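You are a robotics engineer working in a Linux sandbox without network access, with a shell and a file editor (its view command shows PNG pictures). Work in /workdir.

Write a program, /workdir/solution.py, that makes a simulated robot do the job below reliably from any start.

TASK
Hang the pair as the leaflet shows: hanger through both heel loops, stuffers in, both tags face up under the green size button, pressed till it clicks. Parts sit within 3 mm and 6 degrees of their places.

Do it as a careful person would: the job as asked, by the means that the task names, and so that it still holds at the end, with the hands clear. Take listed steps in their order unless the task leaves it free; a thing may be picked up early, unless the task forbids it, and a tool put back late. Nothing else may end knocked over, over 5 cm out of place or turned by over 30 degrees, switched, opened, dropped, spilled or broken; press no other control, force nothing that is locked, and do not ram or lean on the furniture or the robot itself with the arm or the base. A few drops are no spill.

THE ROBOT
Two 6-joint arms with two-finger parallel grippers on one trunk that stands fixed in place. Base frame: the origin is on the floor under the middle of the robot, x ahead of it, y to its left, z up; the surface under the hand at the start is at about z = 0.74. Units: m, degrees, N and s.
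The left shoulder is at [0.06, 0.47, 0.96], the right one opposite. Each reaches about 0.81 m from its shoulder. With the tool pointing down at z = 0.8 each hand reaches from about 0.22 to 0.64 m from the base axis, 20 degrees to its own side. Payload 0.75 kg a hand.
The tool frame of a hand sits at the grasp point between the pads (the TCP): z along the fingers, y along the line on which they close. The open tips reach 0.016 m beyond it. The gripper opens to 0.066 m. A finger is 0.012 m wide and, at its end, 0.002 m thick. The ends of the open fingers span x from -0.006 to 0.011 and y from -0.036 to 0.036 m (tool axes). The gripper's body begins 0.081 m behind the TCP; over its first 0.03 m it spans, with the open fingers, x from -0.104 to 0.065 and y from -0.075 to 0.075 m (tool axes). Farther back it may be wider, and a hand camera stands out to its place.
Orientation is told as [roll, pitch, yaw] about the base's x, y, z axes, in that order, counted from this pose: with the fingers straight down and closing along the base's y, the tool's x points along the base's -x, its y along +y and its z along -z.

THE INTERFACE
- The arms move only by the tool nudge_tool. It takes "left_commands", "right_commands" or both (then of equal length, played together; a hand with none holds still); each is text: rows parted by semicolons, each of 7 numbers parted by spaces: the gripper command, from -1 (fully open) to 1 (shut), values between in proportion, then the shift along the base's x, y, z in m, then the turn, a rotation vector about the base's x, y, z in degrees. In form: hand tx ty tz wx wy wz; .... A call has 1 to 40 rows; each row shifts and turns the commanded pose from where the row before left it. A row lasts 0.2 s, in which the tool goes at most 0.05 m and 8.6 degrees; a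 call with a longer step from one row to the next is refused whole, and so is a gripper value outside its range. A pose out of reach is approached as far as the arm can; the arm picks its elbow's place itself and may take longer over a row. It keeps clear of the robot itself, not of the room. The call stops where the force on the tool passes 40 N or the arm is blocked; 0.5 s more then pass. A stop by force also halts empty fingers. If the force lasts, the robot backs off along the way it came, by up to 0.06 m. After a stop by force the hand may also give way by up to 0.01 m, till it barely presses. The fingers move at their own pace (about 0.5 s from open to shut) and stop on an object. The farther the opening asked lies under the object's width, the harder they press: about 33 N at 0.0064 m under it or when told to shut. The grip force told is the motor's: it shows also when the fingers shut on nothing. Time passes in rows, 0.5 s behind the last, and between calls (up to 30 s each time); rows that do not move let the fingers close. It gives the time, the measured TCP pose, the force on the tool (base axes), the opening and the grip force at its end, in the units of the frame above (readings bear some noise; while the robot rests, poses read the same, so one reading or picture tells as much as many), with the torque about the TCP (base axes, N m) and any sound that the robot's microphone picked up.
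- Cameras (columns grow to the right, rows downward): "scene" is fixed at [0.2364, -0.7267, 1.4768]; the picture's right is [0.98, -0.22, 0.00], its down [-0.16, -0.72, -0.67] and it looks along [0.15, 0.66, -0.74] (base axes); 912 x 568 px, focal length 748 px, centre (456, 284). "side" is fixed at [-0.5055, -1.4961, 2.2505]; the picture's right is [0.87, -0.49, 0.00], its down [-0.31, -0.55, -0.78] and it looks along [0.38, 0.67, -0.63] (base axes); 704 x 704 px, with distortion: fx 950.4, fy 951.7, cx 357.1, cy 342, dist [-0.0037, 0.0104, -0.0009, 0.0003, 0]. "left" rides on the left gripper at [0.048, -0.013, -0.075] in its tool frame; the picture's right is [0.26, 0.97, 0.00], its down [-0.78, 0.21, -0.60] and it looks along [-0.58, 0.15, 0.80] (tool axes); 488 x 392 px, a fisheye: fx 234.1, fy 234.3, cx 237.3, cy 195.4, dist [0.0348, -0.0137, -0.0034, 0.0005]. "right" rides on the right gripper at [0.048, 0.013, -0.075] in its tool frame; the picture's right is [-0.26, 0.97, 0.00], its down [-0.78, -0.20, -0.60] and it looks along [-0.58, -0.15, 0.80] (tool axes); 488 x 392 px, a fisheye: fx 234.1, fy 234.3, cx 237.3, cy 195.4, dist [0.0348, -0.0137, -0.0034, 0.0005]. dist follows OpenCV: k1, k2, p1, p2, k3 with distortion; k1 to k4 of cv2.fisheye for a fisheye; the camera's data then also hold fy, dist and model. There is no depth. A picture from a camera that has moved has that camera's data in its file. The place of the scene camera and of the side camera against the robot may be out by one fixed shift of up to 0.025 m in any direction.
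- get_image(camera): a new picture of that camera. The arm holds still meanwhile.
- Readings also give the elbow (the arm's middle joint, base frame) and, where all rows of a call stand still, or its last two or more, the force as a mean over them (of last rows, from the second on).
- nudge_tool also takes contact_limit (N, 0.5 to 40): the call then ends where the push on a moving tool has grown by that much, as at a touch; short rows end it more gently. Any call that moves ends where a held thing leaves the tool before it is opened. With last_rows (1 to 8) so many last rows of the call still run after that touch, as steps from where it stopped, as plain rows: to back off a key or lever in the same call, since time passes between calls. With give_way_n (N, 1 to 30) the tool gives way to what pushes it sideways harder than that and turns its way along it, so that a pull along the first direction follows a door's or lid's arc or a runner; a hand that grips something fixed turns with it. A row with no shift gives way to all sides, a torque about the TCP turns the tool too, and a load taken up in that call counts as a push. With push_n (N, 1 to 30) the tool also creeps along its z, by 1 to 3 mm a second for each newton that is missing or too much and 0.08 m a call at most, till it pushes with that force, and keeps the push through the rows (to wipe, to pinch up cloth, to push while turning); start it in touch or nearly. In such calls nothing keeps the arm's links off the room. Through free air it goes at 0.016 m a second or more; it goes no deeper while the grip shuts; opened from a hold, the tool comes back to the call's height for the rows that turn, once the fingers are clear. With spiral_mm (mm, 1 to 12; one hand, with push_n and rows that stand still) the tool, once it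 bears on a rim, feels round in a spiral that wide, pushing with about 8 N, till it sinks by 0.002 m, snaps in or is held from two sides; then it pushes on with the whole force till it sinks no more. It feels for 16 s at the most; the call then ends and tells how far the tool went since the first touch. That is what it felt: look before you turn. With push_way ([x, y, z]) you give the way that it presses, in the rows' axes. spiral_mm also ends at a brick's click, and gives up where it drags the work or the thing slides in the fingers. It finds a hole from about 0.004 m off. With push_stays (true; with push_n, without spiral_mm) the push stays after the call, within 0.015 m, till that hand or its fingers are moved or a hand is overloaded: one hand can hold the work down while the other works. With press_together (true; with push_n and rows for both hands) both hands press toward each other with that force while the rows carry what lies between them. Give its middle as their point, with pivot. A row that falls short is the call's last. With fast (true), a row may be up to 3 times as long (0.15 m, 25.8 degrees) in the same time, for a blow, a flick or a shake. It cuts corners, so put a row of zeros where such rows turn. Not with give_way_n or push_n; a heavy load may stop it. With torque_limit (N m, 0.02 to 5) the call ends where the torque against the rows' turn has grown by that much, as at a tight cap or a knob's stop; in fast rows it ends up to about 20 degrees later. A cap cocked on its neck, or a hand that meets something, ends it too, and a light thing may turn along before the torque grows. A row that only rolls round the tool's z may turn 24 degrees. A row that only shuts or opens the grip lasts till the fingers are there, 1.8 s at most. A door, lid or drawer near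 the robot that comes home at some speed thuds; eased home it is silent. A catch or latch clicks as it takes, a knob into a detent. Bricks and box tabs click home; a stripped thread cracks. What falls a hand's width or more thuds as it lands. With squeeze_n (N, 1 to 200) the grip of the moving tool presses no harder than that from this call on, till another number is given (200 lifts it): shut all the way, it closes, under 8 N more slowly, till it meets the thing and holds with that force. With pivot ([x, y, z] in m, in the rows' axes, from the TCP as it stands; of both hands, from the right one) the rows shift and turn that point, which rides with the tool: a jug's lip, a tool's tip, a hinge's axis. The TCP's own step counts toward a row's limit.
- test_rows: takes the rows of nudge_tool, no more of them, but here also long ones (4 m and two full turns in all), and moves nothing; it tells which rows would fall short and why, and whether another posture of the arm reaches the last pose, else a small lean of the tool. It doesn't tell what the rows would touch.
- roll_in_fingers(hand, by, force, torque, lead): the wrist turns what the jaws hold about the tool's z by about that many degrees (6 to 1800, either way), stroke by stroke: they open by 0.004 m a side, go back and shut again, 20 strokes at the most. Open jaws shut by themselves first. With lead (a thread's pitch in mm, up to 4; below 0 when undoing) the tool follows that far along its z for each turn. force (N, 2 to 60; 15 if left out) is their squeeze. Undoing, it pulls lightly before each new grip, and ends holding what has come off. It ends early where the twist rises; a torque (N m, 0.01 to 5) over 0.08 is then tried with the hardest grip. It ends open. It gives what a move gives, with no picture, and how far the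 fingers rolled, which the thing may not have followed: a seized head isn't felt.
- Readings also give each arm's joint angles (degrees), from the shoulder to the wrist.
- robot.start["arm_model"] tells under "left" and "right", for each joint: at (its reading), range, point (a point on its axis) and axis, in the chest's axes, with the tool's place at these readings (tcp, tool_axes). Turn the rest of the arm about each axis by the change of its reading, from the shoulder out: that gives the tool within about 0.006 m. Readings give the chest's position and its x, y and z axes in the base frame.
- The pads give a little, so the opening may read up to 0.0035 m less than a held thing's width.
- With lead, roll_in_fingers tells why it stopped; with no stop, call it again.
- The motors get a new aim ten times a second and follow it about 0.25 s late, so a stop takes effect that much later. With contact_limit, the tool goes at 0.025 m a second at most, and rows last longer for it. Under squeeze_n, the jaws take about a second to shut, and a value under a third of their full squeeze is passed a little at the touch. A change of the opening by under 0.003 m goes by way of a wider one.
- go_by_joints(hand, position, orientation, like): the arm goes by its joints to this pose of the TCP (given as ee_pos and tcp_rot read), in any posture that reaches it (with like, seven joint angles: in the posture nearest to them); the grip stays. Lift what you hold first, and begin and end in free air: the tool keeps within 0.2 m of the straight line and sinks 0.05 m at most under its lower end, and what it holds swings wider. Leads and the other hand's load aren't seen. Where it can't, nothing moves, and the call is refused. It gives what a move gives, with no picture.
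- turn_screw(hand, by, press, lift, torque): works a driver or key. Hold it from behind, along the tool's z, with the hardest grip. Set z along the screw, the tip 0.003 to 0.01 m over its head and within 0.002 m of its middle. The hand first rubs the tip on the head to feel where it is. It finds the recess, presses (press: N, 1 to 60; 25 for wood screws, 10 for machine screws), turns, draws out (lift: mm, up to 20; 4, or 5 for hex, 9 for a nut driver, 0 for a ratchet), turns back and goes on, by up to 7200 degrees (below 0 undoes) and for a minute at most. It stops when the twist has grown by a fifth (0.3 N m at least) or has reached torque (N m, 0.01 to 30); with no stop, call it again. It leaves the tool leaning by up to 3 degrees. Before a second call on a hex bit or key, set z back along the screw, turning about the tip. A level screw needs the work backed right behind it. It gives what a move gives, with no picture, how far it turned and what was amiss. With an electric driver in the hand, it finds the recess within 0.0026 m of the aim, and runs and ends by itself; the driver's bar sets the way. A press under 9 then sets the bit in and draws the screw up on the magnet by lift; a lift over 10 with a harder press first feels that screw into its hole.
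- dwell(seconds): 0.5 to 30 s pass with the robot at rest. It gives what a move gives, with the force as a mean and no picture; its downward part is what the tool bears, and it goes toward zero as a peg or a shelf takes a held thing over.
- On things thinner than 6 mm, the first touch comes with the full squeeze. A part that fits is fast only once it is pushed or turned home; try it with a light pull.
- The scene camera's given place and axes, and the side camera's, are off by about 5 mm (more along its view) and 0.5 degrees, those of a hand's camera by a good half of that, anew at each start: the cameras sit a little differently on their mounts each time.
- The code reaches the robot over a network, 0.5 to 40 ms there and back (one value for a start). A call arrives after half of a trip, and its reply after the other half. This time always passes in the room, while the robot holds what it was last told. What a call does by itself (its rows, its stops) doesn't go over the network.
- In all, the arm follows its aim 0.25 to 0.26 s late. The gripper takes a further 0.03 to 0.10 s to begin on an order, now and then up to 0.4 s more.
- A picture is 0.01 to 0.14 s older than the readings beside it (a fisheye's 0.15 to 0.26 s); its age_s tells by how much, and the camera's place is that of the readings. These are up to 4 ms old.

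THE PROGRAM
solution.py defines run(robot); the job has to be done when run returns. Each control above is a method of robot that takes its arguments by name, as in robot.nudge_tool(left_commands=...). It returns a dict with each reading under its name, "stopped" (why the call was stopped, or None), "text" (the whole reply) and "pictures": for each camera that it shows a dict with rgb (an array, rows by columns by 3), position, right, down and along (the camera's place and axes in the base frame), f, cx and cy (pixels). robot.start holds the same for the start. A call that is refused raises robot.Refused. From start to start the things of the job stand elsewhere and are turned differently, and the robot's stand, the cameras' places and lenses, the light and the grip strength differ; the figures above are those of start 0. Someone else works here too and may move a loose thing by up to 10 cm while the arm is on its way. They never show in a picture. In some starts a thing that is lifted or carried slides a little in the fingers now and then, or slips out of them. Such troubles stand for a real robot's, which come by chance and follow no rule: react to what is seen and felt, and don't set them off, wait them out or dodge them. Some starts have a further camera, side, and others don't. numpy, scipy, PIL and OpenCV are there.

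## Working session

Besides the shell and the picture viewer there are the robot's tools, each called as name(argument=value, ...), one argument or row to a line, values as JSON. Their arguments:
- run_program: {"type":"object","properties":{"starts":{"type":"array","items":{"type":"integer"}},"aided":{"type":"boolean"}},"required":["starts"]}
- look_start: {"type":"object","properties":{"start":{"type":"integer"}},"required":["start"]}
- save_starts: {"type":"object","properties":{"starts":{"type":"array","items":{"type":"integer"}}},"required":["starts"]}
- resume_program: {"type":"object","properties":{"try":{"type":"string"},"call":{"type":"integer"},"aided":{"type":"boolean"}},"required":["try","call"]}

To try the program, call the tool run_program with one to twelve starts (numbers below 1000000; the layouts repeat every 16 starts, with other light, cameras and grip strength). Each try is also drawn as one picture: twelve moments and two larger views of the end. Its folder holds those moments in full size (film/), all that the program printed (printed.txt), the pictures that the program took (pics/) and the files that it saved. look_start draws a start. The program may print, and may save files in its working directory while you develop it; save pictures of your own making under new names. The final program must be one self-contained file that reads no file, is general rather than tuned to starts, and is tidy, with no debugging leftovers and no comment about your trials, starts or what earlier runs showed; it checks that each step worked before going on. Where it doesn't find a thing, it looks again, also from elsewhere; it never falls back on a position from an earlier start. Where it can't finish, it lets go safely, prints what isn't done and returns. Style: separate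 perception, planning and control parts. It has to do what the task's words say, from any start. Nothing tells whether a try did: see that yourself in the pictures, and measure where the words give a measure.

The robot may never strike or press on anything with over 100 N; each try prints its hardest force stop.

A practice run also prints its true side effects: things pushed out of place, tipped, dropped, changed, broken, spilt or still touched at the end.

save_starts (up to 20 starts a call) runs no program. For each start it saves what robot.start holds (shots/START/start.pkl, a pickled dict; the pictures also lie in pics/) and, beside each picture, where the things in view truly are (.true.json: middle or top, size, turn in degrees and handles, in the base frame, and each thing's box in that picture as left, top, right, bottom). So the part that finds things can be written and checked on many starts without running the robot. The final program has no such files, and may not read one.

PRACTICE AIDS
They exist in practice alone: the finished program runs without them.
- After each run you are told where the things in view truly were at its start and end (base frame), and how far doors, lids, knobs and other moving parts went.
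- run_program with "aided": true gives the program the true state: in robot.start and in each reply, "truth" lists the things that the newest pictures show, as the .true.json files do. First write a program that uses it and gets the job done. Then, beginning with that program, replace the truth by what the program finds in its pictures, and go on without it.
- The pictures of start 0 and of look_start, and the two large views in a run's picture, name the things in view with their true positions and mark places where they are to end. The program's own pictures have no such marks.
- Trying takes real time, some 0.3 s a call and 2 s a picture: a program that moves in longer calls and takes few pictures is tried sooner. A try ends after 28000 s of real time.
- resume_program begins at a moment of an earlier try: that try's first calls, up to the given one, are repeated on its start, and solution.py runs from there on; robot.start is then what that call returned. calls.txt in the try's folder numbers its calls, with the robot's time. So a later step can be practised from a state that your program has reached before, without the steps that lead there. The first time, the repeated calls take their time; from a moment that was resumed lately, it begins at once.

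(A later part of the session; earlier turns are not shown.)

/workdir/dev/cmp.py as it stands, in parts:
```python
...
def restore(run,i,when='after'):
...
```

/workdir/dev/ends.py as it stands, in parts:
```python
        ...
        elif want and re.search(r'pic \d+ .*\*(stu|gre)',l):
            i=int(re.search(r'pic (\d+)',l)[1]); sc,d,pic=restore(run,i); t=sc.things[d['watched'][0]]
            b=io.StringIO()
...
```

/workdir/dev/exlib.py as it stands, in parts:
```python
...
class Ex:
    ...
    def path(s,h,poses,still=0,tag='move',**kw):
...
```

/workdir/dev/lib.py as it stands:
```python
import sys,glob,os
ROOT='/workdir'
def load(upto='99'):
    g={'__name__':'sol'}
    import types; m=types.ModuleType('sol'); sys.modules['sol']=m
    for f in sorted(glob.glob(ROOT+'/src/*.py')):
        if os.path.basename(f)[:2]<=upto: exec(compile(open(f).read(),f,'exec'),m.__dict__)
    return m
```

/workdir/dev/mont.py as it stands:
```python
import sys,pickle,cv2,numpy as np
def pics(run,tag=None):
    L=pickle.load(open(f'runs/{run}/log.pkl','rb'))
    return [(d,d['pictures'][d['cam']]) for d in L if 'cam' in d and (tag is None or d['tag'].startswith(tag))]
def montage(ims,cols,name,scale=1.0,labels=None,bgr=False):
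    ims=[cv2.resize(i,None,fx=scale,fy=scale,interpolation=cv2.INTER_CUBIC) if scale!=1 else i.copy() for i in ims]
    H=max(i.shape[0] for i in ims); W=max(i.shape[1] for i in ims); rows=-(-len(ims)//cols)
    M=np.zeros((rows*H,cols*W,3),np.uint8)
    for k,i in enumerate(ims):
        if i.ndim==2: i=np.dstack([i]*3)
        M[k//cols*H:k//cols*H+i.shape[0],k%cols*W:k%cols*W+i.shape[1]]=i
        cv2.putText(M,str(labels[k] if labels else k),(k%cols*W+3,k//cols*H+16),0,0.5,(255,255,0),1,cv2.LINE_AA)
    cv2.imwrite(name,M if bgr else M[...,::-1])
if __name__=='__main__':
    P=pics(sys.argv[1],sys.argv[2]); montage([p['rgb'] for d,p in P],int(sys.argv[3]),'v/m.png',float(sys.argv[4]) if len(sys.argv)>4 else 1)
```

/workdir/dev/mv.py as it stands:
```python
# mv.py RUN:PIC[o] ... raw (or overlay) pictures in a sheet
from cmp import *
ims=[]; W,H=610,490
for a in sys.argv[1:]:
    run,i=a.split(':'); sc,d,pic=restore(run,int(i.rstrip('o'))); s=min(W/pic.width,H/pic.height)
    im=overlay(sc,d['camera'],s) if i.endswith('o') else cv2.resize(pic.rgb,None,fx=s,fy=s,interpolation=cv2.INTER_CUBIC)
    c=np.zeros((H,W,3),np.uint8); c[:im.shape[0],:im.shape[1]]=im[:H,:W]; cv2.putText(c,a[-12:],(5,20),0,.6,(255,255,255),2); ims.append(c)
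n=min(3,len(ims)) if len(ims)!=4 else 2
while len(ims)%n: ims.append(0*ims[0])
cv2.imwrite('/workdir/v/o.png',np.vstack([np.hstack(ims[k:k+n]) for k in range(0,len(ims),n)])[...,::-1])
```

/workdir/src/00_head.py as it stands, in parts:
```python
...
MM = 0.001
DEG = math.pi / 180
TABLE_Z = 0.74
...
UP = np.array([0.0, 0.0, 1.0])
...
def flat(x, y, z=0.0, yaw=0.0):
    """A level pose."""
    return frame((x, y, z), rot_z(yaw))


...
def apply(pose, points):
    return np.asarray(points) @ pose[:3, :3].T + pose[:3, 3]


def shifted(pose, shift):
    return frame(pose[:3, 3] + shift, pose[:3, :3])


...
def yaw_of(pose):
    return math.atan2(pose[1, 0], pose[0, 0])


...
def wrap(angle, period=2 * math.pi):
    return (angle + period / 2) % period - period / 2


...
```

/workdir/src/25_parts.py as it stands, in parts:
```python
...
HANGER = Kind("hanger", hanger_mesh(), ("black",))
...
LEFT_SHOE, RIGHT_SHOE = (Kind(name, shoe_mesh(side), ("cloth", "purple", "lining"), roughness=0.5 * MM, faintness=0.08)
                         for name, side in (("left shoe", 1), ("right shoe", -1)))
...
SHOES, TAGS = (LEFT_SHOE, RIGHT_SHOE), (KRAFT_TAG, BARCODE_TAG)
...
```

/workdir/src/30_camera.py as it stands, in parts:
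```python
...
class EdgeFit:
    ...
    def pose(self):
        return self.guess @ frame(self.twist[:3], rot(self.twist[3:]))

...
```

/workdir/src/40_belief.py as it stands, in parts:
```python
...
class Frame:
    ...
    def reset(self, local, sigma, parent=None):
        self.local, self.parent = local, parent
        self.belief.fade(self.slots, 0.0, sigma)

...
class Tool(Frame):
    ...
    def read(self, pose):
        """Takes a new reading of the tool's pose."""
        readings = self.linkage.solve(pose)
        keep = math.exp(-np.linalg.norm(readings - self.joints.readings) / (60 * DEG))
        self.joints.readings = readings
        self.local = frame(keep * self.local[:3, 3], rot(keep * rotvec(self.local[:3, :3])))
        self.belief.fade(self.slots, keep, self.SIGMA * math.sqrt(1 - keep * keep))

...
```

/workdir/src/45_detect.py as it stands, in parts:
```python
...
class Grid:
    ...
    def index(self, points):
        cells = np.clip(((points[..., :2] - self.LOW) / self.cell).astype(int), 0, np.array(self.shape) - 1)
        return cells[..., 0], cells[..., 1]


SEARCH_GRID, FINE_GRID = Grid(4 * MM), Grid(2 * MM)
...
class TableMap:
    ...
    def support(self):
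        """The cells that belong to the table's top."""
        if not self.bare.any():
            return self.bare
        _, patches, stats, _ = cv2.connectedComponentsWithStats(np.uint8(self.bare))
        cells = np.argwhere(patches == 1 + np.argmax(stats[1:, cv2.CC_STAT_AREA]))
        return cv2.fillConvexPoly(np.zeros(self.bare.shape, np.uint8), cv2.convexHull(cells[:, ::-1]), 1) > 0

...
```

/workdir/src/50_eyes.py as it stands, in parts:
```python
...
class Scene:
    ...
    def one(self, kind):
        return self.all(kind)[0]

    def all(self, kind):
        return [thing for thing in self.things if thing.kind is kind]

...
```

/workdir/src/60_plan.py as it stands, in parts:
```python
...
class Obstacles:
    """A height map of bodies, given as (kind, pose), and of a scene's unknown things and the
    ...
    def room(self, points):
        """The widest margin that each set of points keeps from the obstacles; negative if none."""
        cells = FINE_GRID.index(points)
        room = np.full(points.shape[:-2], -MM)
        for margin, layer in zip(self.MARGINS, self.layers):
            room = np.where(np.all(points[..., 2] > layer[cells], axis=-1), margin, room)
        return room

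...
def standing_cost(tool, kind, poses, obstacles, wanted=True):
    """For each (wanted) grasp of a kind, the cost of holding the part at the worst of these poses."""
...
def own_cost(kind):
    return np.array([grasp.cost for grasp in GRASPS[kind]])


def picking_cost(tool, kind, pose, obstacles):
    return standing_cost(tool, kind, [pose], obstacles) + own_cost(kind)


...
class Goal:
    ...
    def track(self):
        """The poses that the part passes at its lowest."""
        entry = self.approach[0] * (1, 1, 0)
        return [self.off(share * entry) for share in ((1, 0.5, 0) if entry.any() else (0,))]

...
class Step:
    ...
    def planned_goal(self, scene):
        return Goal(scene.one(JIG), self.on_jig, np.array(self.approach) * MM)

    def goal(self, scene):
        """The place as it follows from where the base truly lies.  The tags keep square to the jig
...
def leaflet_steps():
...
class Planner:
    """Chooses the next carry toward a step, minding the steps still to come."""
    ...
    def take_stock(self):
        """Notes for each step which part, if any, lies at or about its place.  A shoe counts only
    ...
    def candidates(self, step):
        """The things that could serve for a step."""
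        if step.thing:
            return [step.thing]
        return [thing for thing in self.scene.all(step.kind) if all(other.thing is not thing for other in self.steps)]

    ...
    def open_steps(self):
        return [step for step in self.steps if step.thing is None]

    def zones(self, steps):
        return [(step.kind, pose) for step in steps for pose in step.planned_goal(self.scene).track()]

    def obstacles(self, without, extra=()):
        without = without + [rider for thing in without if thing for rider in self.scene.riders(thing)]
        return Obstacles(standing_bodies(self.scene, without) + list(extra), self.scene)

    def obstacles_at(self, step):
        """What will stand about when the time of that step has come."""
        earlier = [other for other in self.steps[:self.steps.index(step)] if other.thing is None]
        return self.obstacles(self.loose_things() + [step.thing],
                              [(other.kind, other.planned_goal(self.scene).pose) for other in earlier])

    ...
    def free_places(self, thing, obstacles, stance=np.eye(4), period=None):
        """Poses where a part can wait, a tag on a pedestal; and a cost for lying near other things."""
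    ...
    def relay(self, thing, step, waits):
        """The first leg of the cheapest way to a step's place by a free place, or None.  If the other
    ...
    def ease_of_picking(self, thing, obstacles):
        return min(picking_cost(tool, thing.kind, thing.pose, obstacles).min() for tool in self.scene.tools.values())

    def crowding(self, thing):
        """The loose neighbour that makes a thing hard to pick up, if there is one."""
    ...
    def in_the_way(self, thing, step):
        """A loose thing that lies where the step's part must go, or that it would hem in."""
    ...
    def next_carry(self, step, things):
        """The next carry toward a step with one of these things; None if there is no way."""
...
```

View /workdir/v/o.png

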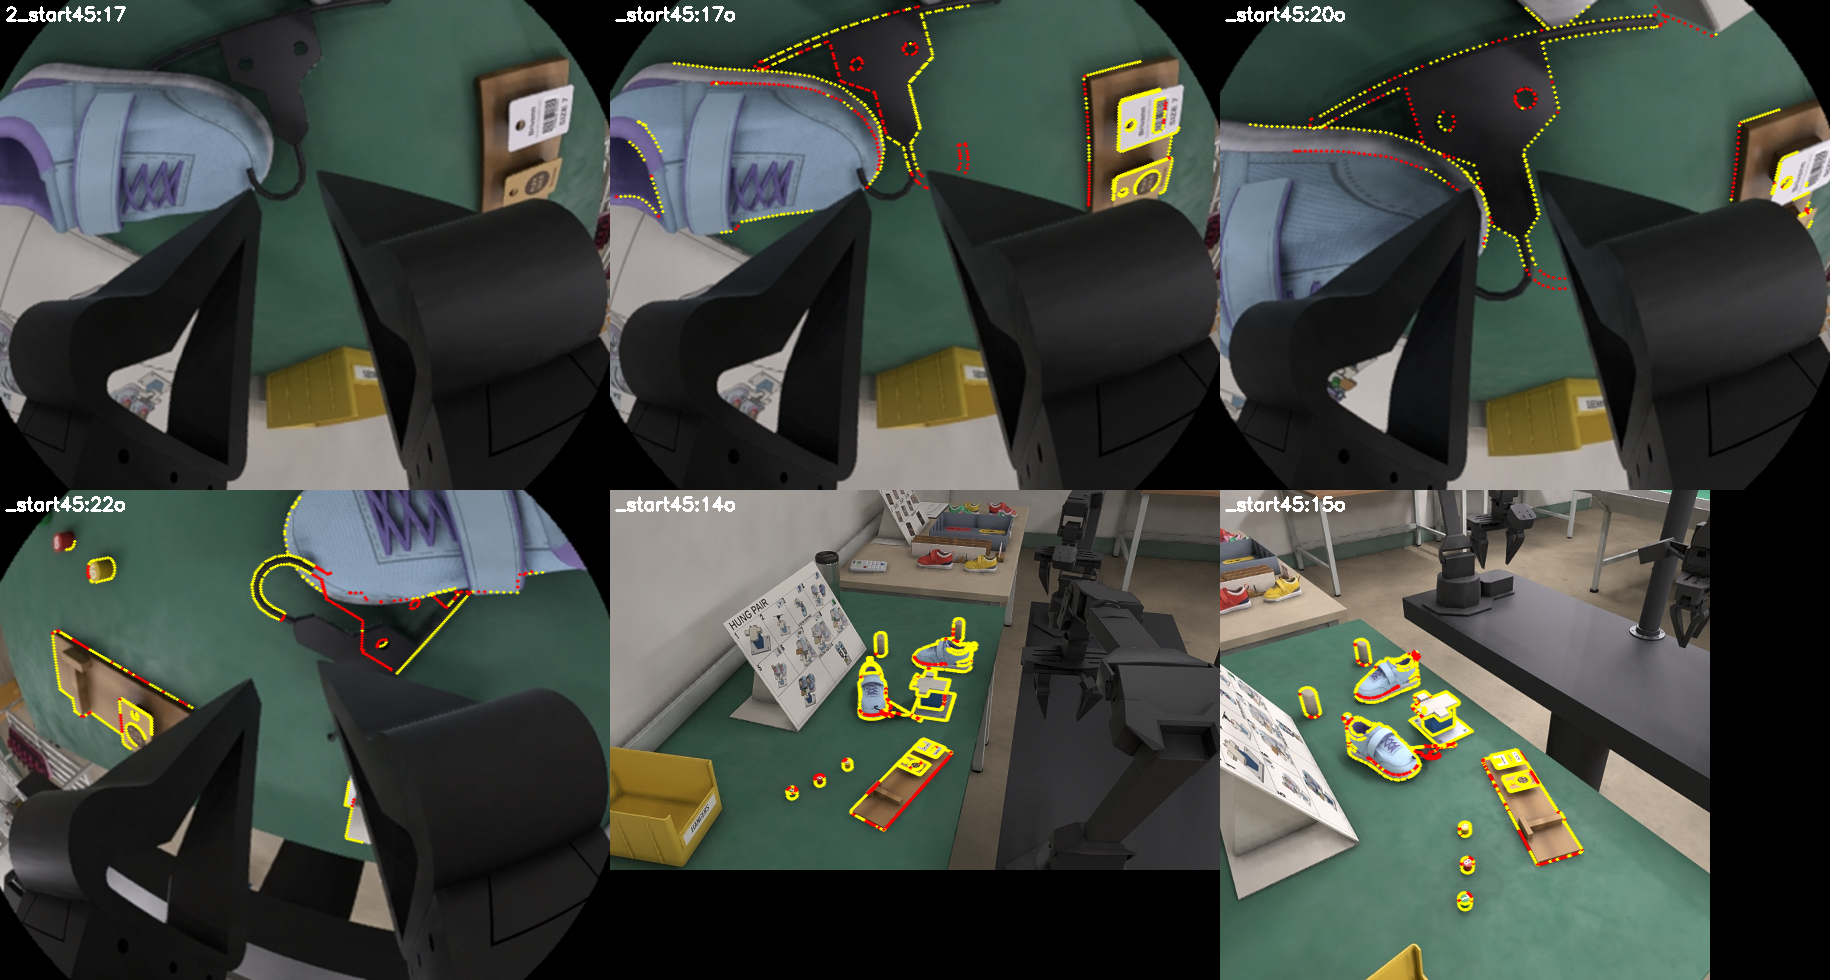

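```bash
cd /workdir && grep -E "pic " runs/032_start53/log.txt | awk '$1>130' | cut -c1-150 | head -16;  grep -E "pic " runs/032_start48/log.txt | awk '$1>160' | cut -c1-120 | head -14; cd dev; python - <<'EOF'
from cmp import *
for run,i in (('032_start53',27),('032_start48',42)):
  for k in range(i,i+12):
    sc,d,pic=restore(run,k)
    T=d['truth']; T=T['things'] if isinstance(T,dict) else T
    x=[x for x in T if 'trainer' in x['name']]
    if len(x)==2 and d['camera']=='scene': print(run,k,x); break
EOF
```

```text
 136.7   pic 20 call 66 right 0.1s lef:0.41/260/1 jig:0.70/91/0 stu:0.25/43/1! stu:0.38/39/1
 136.7   pic 21 call 67 scene 0.3s lef:0.46/260/5 res:0.63/157/0 jig:0.75/260/0 han:0.70/183/0 stu:0.22/54/0! stu:0.64/54/0 bar:0.59/40/0 kra:0.52/79/
 136.7   pic 22 call 68 side 0.3s res:0.45/260/0 jig:0.70/260/1 lef:0.48/260/2 han:0.64/180/0 kra:0.69/161/0 bar:0.65/146/0 stu:0.51/34/0 stu:0.27/43/
 156.6   pic 23 call 71 scene 0.2s rig:0.49/260/1 lef:0.50/260/4 res:0.66/193/0 jig:0.76/260/0 han:0.70/183/0 stu:0.46/24/0 stu:0.57/54/0 bar:0.62/108
 156.6   pic 24 call 72 side 0.2s res:0.45/260/0 jig:0.71/260/0 rig:0.50/260/0 lef:0.51/260/1 han:0.61/160/1 kra:0.69/160/0 bar:0.65/146/0 stu:0.52/34
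 156.6   pic 25 call 73 scene 0.4s res:0.66/194/0 jig:0.76/260/0 yel:0.45/20/0 red:0.42/19/0 *rig:0.49/260/1 *lef:0.50/260/3 *han:0.68/187/0 *stu:0.46
 156.6   pic 26 call 74 side 0.4s res:0.45/260/0 jig:0.70/260/1 red:0.59/30/0 yel:0.67/29/0 *rig:0.50/260/1 *lef:0.52/260/1 *han:0.62/157/0 *kra:0.69/
 156.6   pic 27 call 75 scene 0.3s rig:0.49/260/1 lef:0.50/260/3 res:0.66/193/0 jig:0.76/260/0 han:0.69/184/0 stu:0.46/24/0 stu:0.59/54/0 bar:0.62/108
 170.2   pic 28 call 78 right 0.1s rig:0.42/260/0 lef:0.57/260/2 jig:0.57/113/1 han:-0.42/1/0! stu:0.40/33/1 stu:0.42/58/0
 181.9   pic 29 call 83 left 0.1s res:0.65/138/1 jig:0.60/249/2 han:0.69/59/1 bar:0.70/165/1 kra:0.65/139/1
 184.3   pic 30 call 85 scene 0.4s rig:0.50/260/1 lef:0.50/260/2 res:0.67/189/0 jig:0.76/260/0 han:0.69/184/0 stu:0.46/24/0 stu:0.57/54/0 bar:0.62/108
 201.3   pic 31 call 90 right 0.2s rig:0.45/260/1 lef:0.57/260/2 jig:0.58/111/1 han:-0.27/4/0! stu:0.43/35/1 stu:0.42/59/0
 213.0   pic 32 call 95 left 0.1s res:0.67/135/1 jig:0.62/259/2 han:0.69/68/1 rig:-0.24/5/0! bar:0.71/159/0 kra:0.65/131/1
 215.4   pic 33 call 97 scene 0.2s rig:0.49/260/1 lef:0.50/260/2 res:0.67/190/0 jig:0.76/259/0 han:0.69/183/0 stu:0.49/23/0 stu:0.56/54/0 bar:0.62/108
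 234.1   pic 34 call 102 right 0.2s rig:0.45/260/0 lef:0.59/260/1 jig:0.57/113/1 han:-0.27/4/0! stu:0.43/34/1 stu:0.42/59/0
 245.8   pic 35 call 107 left 0.2s res:0.63/136/1 jig:0.63/254/1 han:0.69/71/1 rig:-0.42/1/0! bar:0.70/159/0 kra:0.65/133/0
 167.6   pic 29 call 83 right 0.1s rig:0.42/260/1 jig:0.58/212/1 res:0.45/49/0 han:0.65/172/0 stu:0.48/53/0 bar:0.56/76/
 167.6   pic 30 call 84 scene 0.4s res:0.44/257/0 rig:0.49/260/2 jig:0.53/260/0 han:0.59/197/0 kra:0.69/148/0 bar:0.56/1
 167.6   pic 31 call 85 side 0.3s jig:0.71/27/0 rig:0.51/260/0 han:0.64/54/0 stu:0.64/58/0 stu:0.42/57/0 yel:0.65/26/0 r
 191.4   pic 32 call 89 scene 0.2s res:0.44/257/0 rig:0.50/260/2 jig:0.53/260/1 han:0.57/196/0 kra:0.69/147/0 bar:0.56/1
 191.4   pic 33 call 90 side 0.2s jig:0.65/27/0 rig:0.51/260/0 han:0.63/55/0 stu:0.64/58/0 stu:0.53/57/0 yel:0.65/26/0 r
 191.4   pic 34 call 91 scene 0.3s res:0.44/257/0 jig:0.53/260/0 red:0.52/25/0 yel:0.48/25/0 *rig:0.50/260/1 *han:0.57/1
 191.4   pic 35 call 92 side 0.3s jig:0.67/29/0 yel:0.66/26/0 red:0.62/26/0 *rig:0.50/260/0 *han:0.63/55/0 *kra:-0.60/0/
 191.4   pic 36 call 93 scene 0.2s res:0.45/257/0 rig:0.50/260/1 jig:0.54/260/0 han:0.58/199/0 kra:0.69/147/0 bar:0.55/1
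 191.4   pic 37 call 94 scene 0.3s res:0.44/257/0 rig:0.51/260/1 jig:0.54/260/0 han:0.57/199/0 kra:0.69/147/0 bar:0.55/1
 191.4   pic 38 call 95 side 0.2s jig:0.68/28/0 rig:0.51/260/0 han:0.62/54/0 stu:0.65/58/0 stu:0.54/57/0 yel:0.66/26/0 r
 216.7   pic 39 call 98 right 0.1s rig:0.51/260/0 jig:0.64/197/1 han:0.60/120/0 res:0.27/15/0! stu:0.51/67/0
 226.5   pic 40 call 100 right 0.1s rig:0.44/260/1 stu:-0.18/10/0!
 237.3   pic 41 call 102 right 0.1s rig:0.54/260/0 jig:0.70/17/0 stu:0.41/55/0 stu:0.42/28/1
 248.4   pic 42 call 105 right 0.2s rig:0.55/260/1 han:0.56/193/1 jig:0.55/151/1 res:0.38/38/0 stu:0.49/17/0 bar:0.58/94
032_start53 27 [{'name': 'light blue trainer', 'centre': [0.516, -0.292, 0.782], 'size': [0.072, 0.181, 0.083], 'yaw': 86.0, 'tilt': 0, 'foot_top_z': [0.74, 0.823]}, {'name': 'light blue trainer', 'centre': [0.413, -0.246, 0.806], 'size': [0.072, 0.181, 0.083], 'yaw': 61.0, 'tilt': 24, 'foot_top_z': [0.73, 0.881]}]
032_start48 46 [{'name': 'light blue trainer', 'centre': [0.448, -0.335, 0.773], 'size': [0.072, 0.181, 0.083], 'yaw': 10.0, 'tilt': 89, 'foot_top_z': [0.727, 0.82]}, {'name': 'light blue trainer', 'centre': [0.481, -0.243, 0.782], 'size': [0.072, 0.181, 0.083], 'yaw': -112.0, 'tilt': 0, 'foot_top_z': [0.74, 0.823]}]
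```

```bash
cd /workdir/dev && python mv.py 032_start53:27 032_start53:28 032_start53:28o 032_start48:37 032_start48:39 032_start48:41; cat pl.py
```

```text
# pl.py RUN PIC name [flip] : next carries for a thing, chained
from cmp import *
run,i,name=sys.argv[1],int(sys.argv[2]),sys.argv[3].replace('_',' ')
sc=restore(run,i)[0] if run!='rum' else loadscene(pickle.load(open('/tmp/rum.pkl','rb')))
steps=leaflet_steps(); pl=Planner(sc,steps); pl.take_stock()
t=[t for t in sc.things if t.name==name and pl.is_loose(t)][0]
if len(sys.argv)>4: t.reset(t.pose@t.kind.reversal(),np.zeros(6))
step=[s for s in steps if s.kind is t.kind and s.thing is None][0]
for k in range(5):
    t0=time.time()
    c=pl.next_carry(step,[t]) if step.base is None or step.base.thing else pl.put_aside(t)
    if c is None: print('none',time.time()-t0); break
    T=c.grasp.pose; P=c.thing.pose
    print(c.thing.name,c.tool.hand,'final' if c.goal.base else 'aside','tip',np.round(apply(T,FINGERTIP)/MM),'w',c.grasp.width/MM,'lean pick %.0f put %.0f'%(180-tilt_of(P@T)/DEG,180-tilt_of(c.goal.pose@T)/DEG),'cost %.1f'%c.cost,'from',np.round(c.thing.middle/MM),'%.0f'%(tilt_of(P)/DEG),'to',np.round(c.goal.pose[:3,3]/MM),'%.0f'%(tilt_of(c.goal.pose)/DEG),'%.1fs'%(time.time()-t0))
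    if c.goal.base: break
    c.thing.reset(c.goal.pose,np.zeros(6))
```

View /workdir/v/o.png

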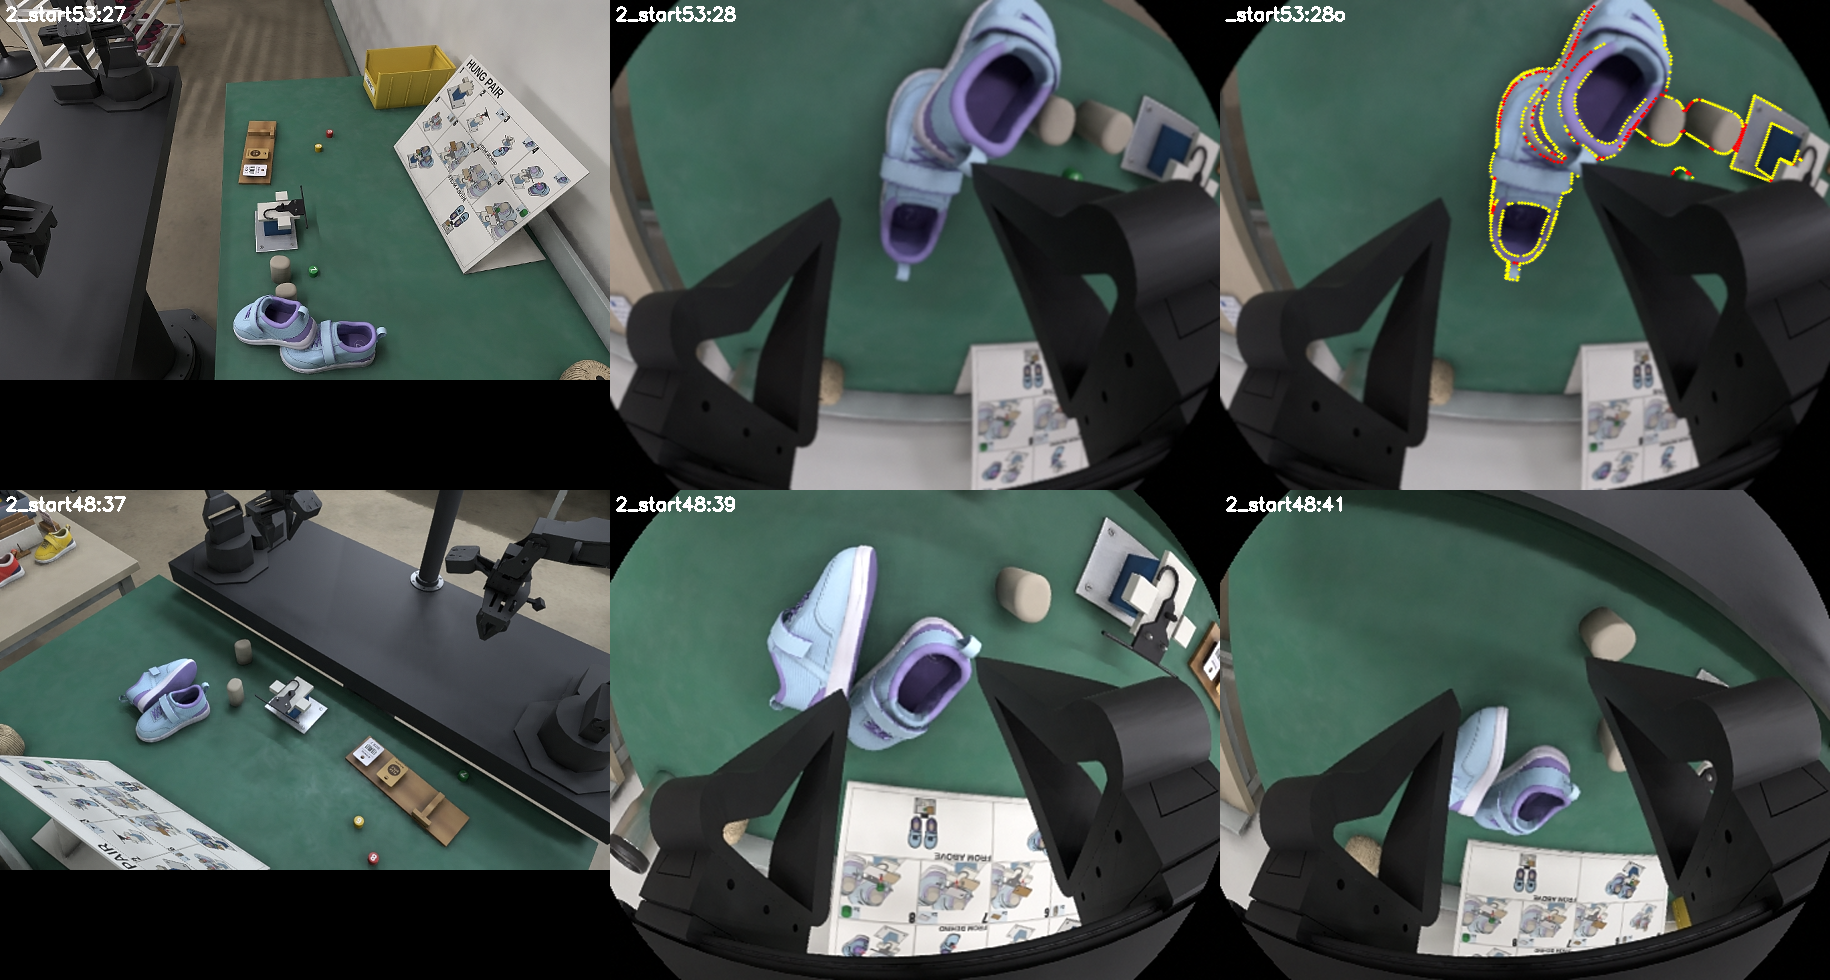

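```bash
cd /workdir/dev && cat tl.py | head -30; python - <<'EOF'
from cmp import *
sc=restore('032_start53',28)[0]
steps=leaflet_steps(); pl=Planner(sc,steps); pl.take_stock()
L,R=sc.one(LEFT_SHOE),sc.one(RIGHT_SHOE)
print('in way',pl.in_the_way(L,steps[1]) and pl.in_the_way(L,steps[1]).name,'crowd',pl.crowding(L) and pl.crowding(L).name)
for t in (L,R):
    print(t.name,np.round(t.pose[:3,3]/MM),yaw_of(t.pose)/DEG,pl.ease_of_picking(t,pl.obstacles([t])),pl.ease_of_picking(t,pl.obstacles([L,R])),pl.ease_of_picking(t,Obstacles([])))
    t0=time.time(); print(pl.relay(t,steps[1+(t is R)],True), time.time()-t0)
    print(len(pl.free_places(t,pl.obstacles([t],pl.zones(pl.open_steps())))[0]))
EOF
```

```text
import sys,time,pickle,json,glob; sys.path.insert(0,'/workdir/dev')
import lib
S=lib.load('98'); globals().update({k:v for k,v in S.__dict__.items() if not k.startswith('__')})
from mont import pics,montage
np.set_printoptions(suppress=True,linewidth=200,precision=2)
def shot(n): return pickle.load(open(f'/workdir/shots/{n}/start.pkl','rb'))
def truth(n):
    T={}
    for f in glob.glob(f'/workdir/shots/{n}/pics/*.true.json'):
        for t in json.load(open(f))['things']: T[t['name'],tuple(t['centre'])]=t
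    return list(T.values())
CEN={'light blue trainer':82.3,'studded hanger':-25.7,'kraft tag':-19.9,'barcode tag':-19.9}
NAME={'left shoe':'light blue trainer','right shoe':'light blue trainer','hanger':'studded hanger','kraft tag':'kraft tag','barcode tag':'barcode tag','stuffer':'pulp stuffer','rest':'tag rest','green button':'green size button','yellow button':'yellow size button','red button':'red size button'}
def tpose(t): return flat(*t['centre'][:2],t['foot_top_z'][0],(t['yaw']+90)*DEG)@flat(-CEN.get(t['name'],0)*MM,0)
def draw(scene,cam,pic,things=None,scale=1.5,crop=None):
    im=cv2.resize(pic.rgb,None,fx=scale,fy=scale,interpolation=cv2.INTER_CUBIC)
    for t in things or scene.things:
        if not t.found: continue
        v=scene.view(cam,pic,[t]); P=inverse(scene.cameras[cam].pose)@t.pose
        try: o=v.outline(t.kind.mesh,P)
        except Exception as e: print('draw',t.name,e); continue
        if not len(o): continue
        o.scan(4); r,wt=o.matches(P,1.3)
        for p,w in zip((o.pixels+.5)*scale-.5,wt): cv2.circle(im,(int(p[0]*16),int(p[1]*16)),16,(255,255,0) if w>0.3 else (255,0,0),-1,cv2.LINE_AA,4)
    return im
def loadscene(n):
    sc=pickle.load(open(f'/tmp/scene{n}.pkl','rb')) if isinstance(n,int) else n
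    K={k.name:k for k in [v for v in S.__dict__.values() if isinstance(v,Kind)]+OTHER_BUTTONS}
    for t in sc.things: t.kind=K[t.kind.name]
    return sc
in way None crowd None
left shoe [ 598. -302.  740.] 174.5443757935824 1.592302408232168 0.04000000000000001 0.04000000000000001
None 2.684330463409424
1721
right shoe [ 493. -295.  801.] 150.53050931565767 0.0 0.0 0.0
Carry(thing=<sol.Thing object at 0x7f6d366a7b10>, tool=<sol.Tool object at 0x7f6d366a7390>, grasp=Grasp(pose=array([[ 1.  , -0.  ,  0.  ,  0.06],
       [-0.  , -1.  ,  0.  ,  0.  ],
       [ 0.  ,  0.  , -1.  ,  0.06],
       [ 0.  ,  0.  ,  0.  ,  1.  ]]), width=0.058, opening=0.066, cost=0.0, on_surface=False), goal=Goal(base=None, local=array([[-0.  ,  1.  ,  0.  ,  0.39],
       [-1.  , -0.  ,  0.  , -0.32],
       [ 0.  ,  0.  ,  1.  ,  0.74],
       [ 0.  ,  0.  ,  0.  ,  1.  ]]), approach=array([[0.  , 0.  , 0.02],
       [0.  , 0.  , 0.  ]])), cost=np.float64(6.177618529938347)) 6.970994234085083
1426
```

```bash
cd /workdir/dev && python - <<'EOF'
from cmp import *
sc=restore('032_start53',28)[0]
steps=leaflet_steps(); pl=Planner(sc,steps); pl.take_stock()
L,R=sc.one(LEFT_SHOE),sc.one(RIGHT_SHOE)
step=steps[1]; goal=step.planned_goal(sc); then=pl.obstacles_at(step); now=pl.obstacles([L])
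for tool in sc.tools.values():
    pc=picking_cost(tool,L.kind,L.pose,now); print(tool.hand,np.isfinite(pc).sum(),pc.min(), 'place', (own_cost(L.kind)+standing_cost(tool,L.kind,goal.track(),then)).min())
old=pl.direct
def d(thing,start,goal,*a):
    r=old(thing,start,goal,*a); print('  direct',np.round(start[:2,3]/MM),round(yaw_of(start)/DEG),'->',np.round(goal.pose[:2,3]/MM),round(yaw_of(goal.pose)/DEG),r and round(r.cost,1)); return r
pl.direct=d
import io,contextlib
b=io.StringIO()
with contextlib.redirect_stdout(b): print(pl.relay(L,step,False))
print(b.getvalue()[:1500], b.getvalue()[-300:])
EOF
```

```text
left 0 inf place 5.749683060592394
right 538 1.592302408232168 place inf
  direct [ 598. -302.] 175 -> [535. -40.] -45 15.4
  direct [535. -40.] -45 -> [505.  40.] -1 None
  direct [ 598. -302.] 175 -> [560. -40.] 90 None
None
   direct [ 598. -302.] 175 -> [535. -40.] -45 15.4
  direct [535. -40.] -45 -> [505.  40.] -1 None
  direct [ 598. -302.] 175 -> [560. -40.] 90 None
None
```

```bash
cd /workdir && ls -d runs/*start5 runs/*start21 runs/*start37; for d in runs/02*_start21 runs/02*_start5; do echo == $d; grep CARRY $d/log.txt | cut -c1-140 | head -6; done; head -30 runs/032_start53/log.txt | grep discover; ls dev
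```

```text
runs/002_start5
runs/020_start5
runs/024_start21
== runs/024_start21
  19.9 CARRY hanger left final tip [-28.   0.   9.] lean 25c roll 0 cost 2.6 from [442. 347. 762.] -8 to [487.   2. 810.] -1 call 9
  70.0 CARRY right shoe right aside tip [38.  0. 51.] lean 45c roll 0 cost 22.4 from [592.  -7. 740.] 28 to [ 360. -285.  740.] -67 call 47
 101.4 CARRY right shoe right aside tip [38.  0. 51.] lean 45b roll 0 cost 23.0 from [591.  -8. 740.] 28 to [ 360. -285.  740.] -67 call 59
 203.6 CARRY left shoe right aside tip [64.  0. 48.] lean 5c roll 0 cost 13.6 from [ 597. -303.  740.] 174 to [360. -75. 740.] -90 call 87
 267.3 CARRY left shoe left final tip [40.  0. 55.] lean 35c roll -5 cost 9.1 from [359. -74. 740.] -90 to [507.  39. 740.] -1 call 113
 332.1 CARRY right shoe right final tip [48.  0. 48.] lean 30c roll 5 cost 5.5 from [ 362. -286.  740.] -69 to [506. -47. 740.] -1 call 148
== runs/020_start5
  22.1 CARRY hanger left final tip [-28.   0.   9.] lean 25c roll 0 cost 2.5 from [440. 349. 762.] -8 to [487.   5. 810.] -0 call 9
  63.6 CARRY right shoe right aside tip [40.  0. 55.] lean 51c roll 10 cost 26.5 from [593.  -5. 740.] 29 to [ 435. -355.  740.] -67 call 40
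 143.1 CARRY left shoe right aside tip [64.  0. 48.] lean 5c roll 0 cost 12.3 from [ 598. -303.  740.] 174 to [360. -75. 740.] -90 call 71
 191.9 CARRY left shoe left final tip [40.  0. 55.] lean 35c roll -5 cost 9.2 from [361. -75. 740.] -90 to [506.  40. 740.] -1 call 94
 263.9 CARRY right shoe right final tip [48.  0. 48.] lean 30c roll 5 cost 5.5 from [ 434. -358.  740.] -67 to [505. -48. 740.] -1 call 130
 307.6 CARRY right shoe right final tip [48.  0. 48.] lean 25b roll -5 cost 5.6 from [ 454. -341.  739.] -73 to [504. -49. 740.] -1 call 153
   0.0   discover jig ['scene', 'side', 'left', 'right'] True [476.   2. 740.] -0 tilt 0
   0.0   discover rest ['scene', 'side', 'left', 'right'] True [407. 286. 740.] -7 tilt 0
   0.0   discover left shoe ['scene', 'side', 'left', 'right'] True [585.  -4. 740.] 29 tilt 0
   0.0   discover left shoe ['scene', 'side', 'left', 'right'] True [ 594. -299.  740.] 174 tilt 0
   0.0   discover stuffer ['scene', 'side', 'left', 'right'] True [ 437. -127.  740.] -9 tilt 0
   0.0   discover stuffer ['scene', 'side', 'left', 'right'] True [ 443. -191.  740.] 3 tilt 0
   0.0   discover green button ['scene', 'side', 'left', 'right'] True [ 505. -123.  740.] -0 tilt 0
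   0.0   discover yellow button ['scene', 'side', 'left', 'right'] True [571. 271. 740.] 0 tilt 0
   0.0   discover red button ['scene', 'side', 'left', 'right'] True [612. 330. 740.] -0 tilt 0
a1.py
a10.py
a2.py
a3.py
a4.py
a5.py
a6.py
a7.py
a8.py
a9.py
aerr.py
b.py
b1.py
ba.py
bias.py
bt.py
build.py
c1.py
c2.py
c3.py
c4.py
c5.py
c5b.py
c5c.py
c6.py
c7.py
c8.py
c9.py
cmp.py
crop.py
debug.py
det.py
det2.py
dl.sh
e1.py
e10.py
e11.py
e12.py
e13.py
e14.py
e2.py
e3.py
e4.py
e5.py
e6.py
e7.py
e8.py
e9.py
ed.py
ends.py
exlib.py
fall.py
fin.py
fing.py
fjig.py
frest.py
fshoe.py
fshoe2.py
ft.py
hm.py
hs.py
leaf.py
lf1.py
lg.sh
lib.py
mont.py
mp.py
mv.py
old30.py
p1.py
p2.py
p3.py
pl.py
plot.py
qs.py
qs2.py
rail.py
rec.py
rep.py
rum.py
shapes.py
sm.sh
sp.py
sp2.py
st1.py
t1.py
t10.py
t2.py
t3.py
t4.py
t5.py
t6.py
t7.py
t8.py
t9.py
tl.py
tr.py
u1.py
u2.py
u3.py
u4.py
u5.py
u6.py
u7.py
u8.py
vv.pyls: cannot access 'runs/*start37': No such file or directory
```

```bash
cd /workdir/dev && ls -lt *.py | head -20; cat p3.py | head -50; cat det.py | head -40; ls /tmp/scene*.pkl | wc -l; cat lib.py
```

```text
-rw-r--r-- 1 agent agent  8042 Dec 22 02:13 debug.py
-rw-r--r-- 1 agent agent   659 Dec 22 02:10 ends.py
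-rw-r--r-- 1 agent agent  1169 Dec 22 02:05 pl.py
-rw-r--r-- 1 agent agent  1488 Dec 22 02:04 rum.py
-rw-r--r-- 1 agent agent   666 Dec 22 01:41 mv.py
-rw-r--r-- 1 agent agent   456 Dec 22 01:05 build.py
-rw-r--r-- 1 agent agent  1480 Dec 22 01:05 e14.py
-rw-r--r-- 1 agent agent  1186 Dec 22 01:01 e13.py
-rw-r--r-- 1 agent agent   536 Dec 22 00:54 vv.py
-rw-r--r-- 1 agent agent  2656 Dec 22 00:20 e12.py
-rw-r--r-- 1 agent agent   568 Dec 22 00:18 mp.py
-rw-r--r-- 1 agent agent  1080 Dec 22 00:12 det2.py
-rw-r--r-- 1 agent agent  1513 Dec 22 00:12 det.py
-rw-r--r-- 1 agent agent  3404 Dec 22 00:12 cmp.py
-rw-r--r-- 1 agent agent  9175 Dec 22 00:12 e11.py
-rw-r--r-- 1 agent agent   593 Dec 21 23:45 rail.py
-rw-r--r-- 1 agent agent  3795 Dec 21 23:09 e10.py
-rw-r--r-- 1 agent agent  1171 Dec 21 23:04 sp2.py
-rw-r--r-- 1 agent agent   594 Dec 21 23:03 qs2.py
-rw-r--r-- 1 agent agent  1470 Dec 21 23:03 qs.py
from ed import *
sub('10_arm.py','JOINT_HIGH = np.array([135, 66,','JOINT_HIGH = np.array([135, 68.5,')
sub('60_plan.py','(np.inf, np.inf, 4, 1.5, 0.3, 0, 0)','(np.inf, 14, 4, 1.5, 0.3, 0, 0)')
sub('60_plan.py','''        return [pinch(0, 6 + 3 * sine(pitch), heading, pitch, 0, 18.6, 7) for heading in headings for pitch in pitches]''',
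'''        return ([pinch(0, 6 + 3 * sine(pitch), heading, pitch, 0, 18.6, 7) for heading in headings for pitch in pitches]
                + [pinch(0, 9.5, heading, pitch, 0, 18.6, 4, 2) for heading in range(0, 360, 5) for pitch in (-55, -50, 45)])''')
between('60_plan.py','    def free_places(','    def placing_cost(','''    def free_places(self, thing, obstacles):
        """Poses where a part can wait, a tag on a pedestal; and a cost for lying near other things."""
        scene, kind = self.scene, thing.kind
        if kind in TAGS:
            middle = flat(*kind.mesh.centre[:2])
            poses = np.array([scene.one(REST).pose @ ON_REST[tag] @ middle @ place(0, 0, 0, turn) @ inverse(middle)
                              for tag in TAGS for turn in range(0, 360, 15)])
            poses = poses[obstacles.room(apply_each(poses, kind.hull) + 4.3 * MM * UP) >= 4 * MM]
            return poses, np.zeros(len(poses))
        taken = (obstacles.layers[0][::2, ::2] > 0) | ~scene.table.support()
        distances = cv2.distanceTransform(np.uint8(~taken), cv2.DIST_L2, 5) * SEARCH_GRID.cell
        poses = np.array([flat(x, y, TABLE_Z, yaw) for x in np.arange(0.26, 0.66, 0.025)
                          for y in np.arange(-0.6, 0.6, 0.035) for yaw in np.arange(0, kind.period - 1e-9, 22.5 * DEG)])
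        outline = cv2.convexHull(np.float32(kind.hull[:, :2]))[:, 0]
        room = distances[SEARCH_GRID.index(apply_each(poses, np.vstack([level(outline, 0), kind.hull[::25]])))].min(axis=1)
        return poses[room > 0.015], 200 * np.maximum(0.032 - room[room > 0.015], 0)

    def relay(self, thing, step, waits):
        """The first leg of the cheapest way to a step's place by a free place, or None.  If the other
        hand goes on from there, it may set the part down once more for a better grasp.  A thing that
        waits keeps out of the way of the steps before its own."""
        kind, start, goal = thing.kind, thing.pose, step.planned_goal(self.scene)
        now, then = self.obstacles([thing]), self.obstacles_at(step)
        meanwhile = self.obstacles([thing], self.zones(self.open_steps())) if waits else now
        later = meanwhile if waits else then
        places, extra = self.free_places(thing, meanwhile)
        extra += sum(np.linalg.norm(places[:, :2, 3] - end[:2, 3], axis=1) for end in (start, goal.pose))
        hands = np.array([grasp.pose for grasp in GRASPS[kind]])
        own = np.array([grasp.cost for grasp in GRASPS[kind]])

        def estimate(tool, costs):
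            """For each place, the cost of the best grasp that also reaches it."""
            usable = np.argsort(costs)[:np.isfinite(costs).sum()]
            usable = usable[np.unique(np.geomspace(1, len(usable) + 1e-6, 50).astype(int)) - 1] if len(usable) else usable
            return (reach_cost(tool, places[:, None] @ hands[usable]) + costs[usable]).min(axis=1, initial=np.inf)

        tools = list(self.scene.tools.values())
        placing = [[own + standing_cost(tool, kind, variant.track(), then) for variant in goal.variants(kind)[:2]]
                   for tool in tools]
        regrasping = {tool: self.RELAY + 2 + np.min(costs) for tool, costs in zip(tools, placing)}
        other = dict(zip(tools, tools[::-1]))
        second = np.min([estimate(tool, costs) for tool, variants in zip(tools, placing) for costs in variants], 0)
        bounds = extra + np.min([estimate(tool, picking_cost(tool, kind, start, now))
                                 + np.minimum(second, estimate(other[tool], own) + regrasping[other[tool]])
from tl import *
def survey(n,cams=None):
    st=shot(n); sc=Scene(st); allc=[c for c in sc.cameras if c not in HANDS]+list(HANDS); cams=[c for c in (cams or allc) if c in allc]
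    for c in allc: sc.take_in(c,Picture(st['pictures'][c]))
    sc.map_table(allc)
    for t in [t for t in sc.things if t.parent is None]:
        if sc.discover(t,cams) and t.kind in SHOES:
            for c in cams: sc.weigh_side(c,t)
    return sc,cams
def judge(sc,n):
    T=truth(n); out=[]
    for t in sc.things:
        if t.kind is JIG:
            if not t.found: out.append('MISS jig')
            continue
        c=[x for x in T if x['name']==NAME[t.name]]
        if not t.found: out.append('MISS '+t.name); continue
        m=apply(t.pose,[CEN.get(NAME[t.name],0)*MM,0,0])
        if not c: out.append('UNSEEN '+t.name); continue
        x=min(c,key=lambda x:np.linalg.norm(np.array(x['centre'][:2])-m[:2]))
        d=np.linalg.norm(np.array(x['centre'][:2])-m[:2]); a=abs(wrap(yaw_of(t.pose)-(x['yaw']+90)*DEG,t.kind.period))/DEG
        if d>.02 or (a>10 and t.kind is not STUFFER): out.append('FALSE %s %.0fmm %.0fdeg'%(t.name,d/MM,a))
    return out
if __name__=='__main__':
    cams=os.environ.get('CAMS'); cams=cams and cams.split(',')
    for n in map(int,sys.argv[1:]):
        t0=time.process_time(); sc,cs=survey(n,cams)
        print(n,n%16,'%.0fs'%(time.process_time()-t0),np.round(sc.cameras['scene'].pose[:3,3],2),'L%s'%np.round([t.leftness for t in sc.things if t.kind in SHOES]),judge(sc,n),flush=True)
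16
import sys,glob,os
ROOT='/workdir'
def load(upto='99'):
    g={'__name__':'sol'}
    import types; m=types.ModuleType('sol'); sys.modules['sol']=m
    for f in sorted(glob.glob(ROOT+'/src/*.py')):
        if os.path.basename(f)[:2]<=upto: exec(compile(open(f).read(),f,'exec'),m.__dict__)
    return m
```

```bash
cd /workdir && for d in runs/02[0-489]* runs/03*; do [ -f $d/log.txt ] && awk -v d=$d '/TESTDROP/{t=$1} /CARRY/{c=$0; n++} /discover/{dd=$0} /SETBACK.*has moved/{ if (t=="" || $1-t>150) {sub(/ tip.* from/," from",c); sub(/ to .*/,"",c); sub(/\[.*\] True/,"",dd); print d, "n="n, c, "|", dd} }' $d/log.txt | head -2; done | sed 's/  */ /g; s/runs\///' | cut -c1-170
```

```text
020_start15 n=1 24.1 CARRY green button left aside from [506. -37. 740.] 1 | 43.6 discover green button [585. -78. 740.] 0 tilt 0
020_start15 n=16 1365.6 CARRY left shoe right final from [ 449. -157. 740.] 10 | 1398.5 discover left shoe ['scene', 'side', 'right'] False [ 449. -157. 740.] 10 tilt 0
020_start2 n=13 678.2 CARRY green button right final from [498. 33. 740.] 1 | 693.3 discover rest ['scene', 'side', 'right'] False [433. 239. 740.] -7 tilt 0
021_start0 n=10 470.9 CARRY green button left final from [208. 331. 740.] -0 | 487.3 discover green button ['scene', 'side', 'left'] False [209. 333. 740.] -1 tilt 0
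021_start0 n=11 497.5 CARRY green button left final from [209. 332. 740.] -0 | 512.5 discover green button ['scene', 'side', 'left'] False [210. 333. 740.] 2 tilt 0
022_start11 n=2 62.1 CARRY right shoe right aside from [ 612. -183. 740.] 132 | 112.9 discover right shoe [ 660. -245. 740.] 132 tilt 0
024_start20 n=3 97.2 CARRY right shoe right aside from [423. -27. 740.] -29 | 119.3 discover right shoe [ 479. -101. 740.] -34 tilt 0
024_start20 n=4 124.5 CARRY right shoe right aside from [ 479. -101. 740.] -35 | 152.7 discover kraft tag ['scene', 'side', 'right'] False [330. 140. 762.] 14 tilt 0
028_start23 n=2 76.1 CARRY left shoe right aside from [ 438. -208. 740.] -8 | 117.5 discover stuffer ['scene', 'side', 'right'] False [321. -60. 740.] 112 tilt 0
028_start27 n=4 173.5 CARRY left shoe right final from [ 437. -322. 740.] -60 | 190.8 discover left shoe [ 434. -418. 740.] -58 tilt 0
031_start45 n=10 742.1 CARRY hanger right final from [ 425. -101. 824.] 0 | 441.3 discover hanger [ 535. -227. 738.] -163 tilt 0
032_start45 n=7 196.6 CARRY hanger right final from [456. -40. 752.] -122 | 53.8 discover hanger [460. -38. 752.] -122 tilt 26
032_start45 n=8 219.4 CARRY left shoe right aside from [ 566. -161. 740.] 110 | 53.8 discover hanger [460. -38. 752.] -122 tilt 26
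032_start50 n=4 297.5 CARRY left shoe right aside from [ 739. -404. 740.] -166 | 319.1 discover left shoe [ 765. -364. 740.] -170 tilt 0
032_start50 n=16 1114.2 CARRY stuffer right final from [ 482. -113. 813.] -9 | 1128.0 discover stuffer ['scene', 'side', 'right'] False [ 482. -114. 813.] -9 tilt 26
```

```bash
cd /workdir/dev && cat > mc.py <<'EOF'
# mc.py MODE SEED0 N : planner chains under a random push or drop (MODE none|push|drop)
from cmp import *
import re
BASE={}
for d in sorted(glob.glob('/workdir/runs/02[489]_*')+glob.glob('/workdir/runs/03[12]_*')):
    L=open(d+'/log.txt').read() if os.path.exists(d+'/log.txt') else ''
    if 'CARRY' in L:
        p=re.findall(r'pic (\d+)',L[:L.index('CARRY')]); n=int(d.split('start')[1]); BASE.setdefault(n%16,[]).append((os.path.basename(d),int(p[-1])))
def free(pl,t,pose):
    pts=apply(pose,t.kind.hull)
    return pl.obstacles([t]).room(pts+MM*UP*0.5)>=2*MM and pl.scene.table.support()[SEARCH_GRID.index(pts)].all() and pts[:,0].min()>0.19
def chain(seed,mode,verbose=False,stop=None):
    rng=np.random.default_rng(seed); lay=seed%16; run,i=BASE[lay][rng.integers(len(BASE[lay]))]
    sc=restore(run,i)[0]; steps=leaflet_steps(); pl=Planner(sc,steps)
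    when=rng.choice([0,1,1,1,2,2,2,3,3,4,5,6,7,8,9]); log=[]; n=0; worst=0; event=''
    for k in range(30):
        pl.take_stock(); step=next((s for s in steps if s.thing is None),None)
        if step is None: return 'ok',n,worst,event,log
        if stop==k: return sc,pl,step
        c=pl.next_carry(step,pl.candidates(step))
        if c is None: return 'DEAD %s k=%d'%(step.kind.name,k),n,worst,event,log
        t=c.thing
        line='%s %s %s %.1f %s %.0f -> %s %.0f'%(t.name,c.tool.hand[0],'final' if c.goal.base else 'aside',c.cost,np.round(t.pose[:2,3]/MM),yaw_of(t.pose)/DEG,np.round(c.goal.pose[:2,3]/MM),yaw_of(c.goal.pose)/DEG)
        if k>=when and not event and mode!='none' and t.kind not in TAGS and (mode=='drop' or t.kind is not HANGER):
            for _ in range(200):
                if mode=='push': a=rng.uniform(0,7); new=shifted(t.pose,rng.uniform(.05,.1)*np.array([np.cos(a),np.sin(a),0]))
                else:
                    s=rng.uniform(); mid=(1-s)*t.middle+s*apply(c.goal.pose,t.kind.mesh.centre)+rng.normal(0,.03,3)
                    new=flat(*mid[:2],TABLE_Z,yaw_of(t.pose)+s*wrap(yaw_of(c.goal.pose)-yaw_of(t.pose))+rng.normal(0,.3))@flat(*-t.kind.mesh.centre[:2])
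                if free(pl,t,new):
                    t.reset(new,np.zeros(6)); event='%s %s k=%d to %s %.0f'%(mode,t.name,k,np.round(new[:2,3]/MM),yaw_of(new)/DEG); break
            if event: log.append('  * '+event); continue
        log.append('  '+line); n+=1; worst=max(worst,c.cost)
        t.reset(c.goal.local,np.zeros(6),c.goal.base)
    return 'LOOP',n,worst,event,log
if __name__=='__main__':
    mode=sys.argv[1]; seeds=range(int(sys.argv[2]),int(sys.argv[2])+int(sys.argv[3])) if sys.argv[2].isdigit() else map(int,sys.argv[2].split(',')[1:])
    for seed in seeds:
        t0=time.process_time(); r=chain(seed,mode)
        print(mode,seed,'L%d'%(seed%16),r[0],'n',r[1],'worst %.0f'%r[2],r[3],'%.0fs'%(time.process_time()-t0),flush=True)
        if r[0]!='ok' or os.environ.get('V'): print('\n'.join(r[4][:14]),flush=True)
EOF
python -c "
from mc import *
print({k:len(v) for k,v in sorted(BASE.items())})"
(python mc.py push 0 160 > /tmp/mc_push.txt 2>&1 &) ; (python mc.py drop 1000 160 > /tmp/mc_drop.txt 2>&1 &); sleep 120; cat /tmp/mc_push.txt /tmp/mc_drop.txt
```

```text
{0: 3, 1: 3, 2: 2, 3: 2, 4: 3, 5: 2, 6: 2, 7: 2, 8: 2, 9: 2, 10: 2, 11: 2, 12: 2, 13: 3, 14: 2, 15: 2}
push 0 L0 ok n 10 worst 6 push right shoe k=4 to [ 394. -166.] -23 64s
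push 1 L1 ok n 8 worst 6 push stuffer k=3 to [ 315. -152.] 117 22s
drop 1000 L8 ok n 9 worst 4 drop right shoe k=3 to [ 238. -151.] -26 41s
drop 1001 L9 ok n 10 worst 9 drop stuffer k=4 to [ 514. -436.] 55 64s
```

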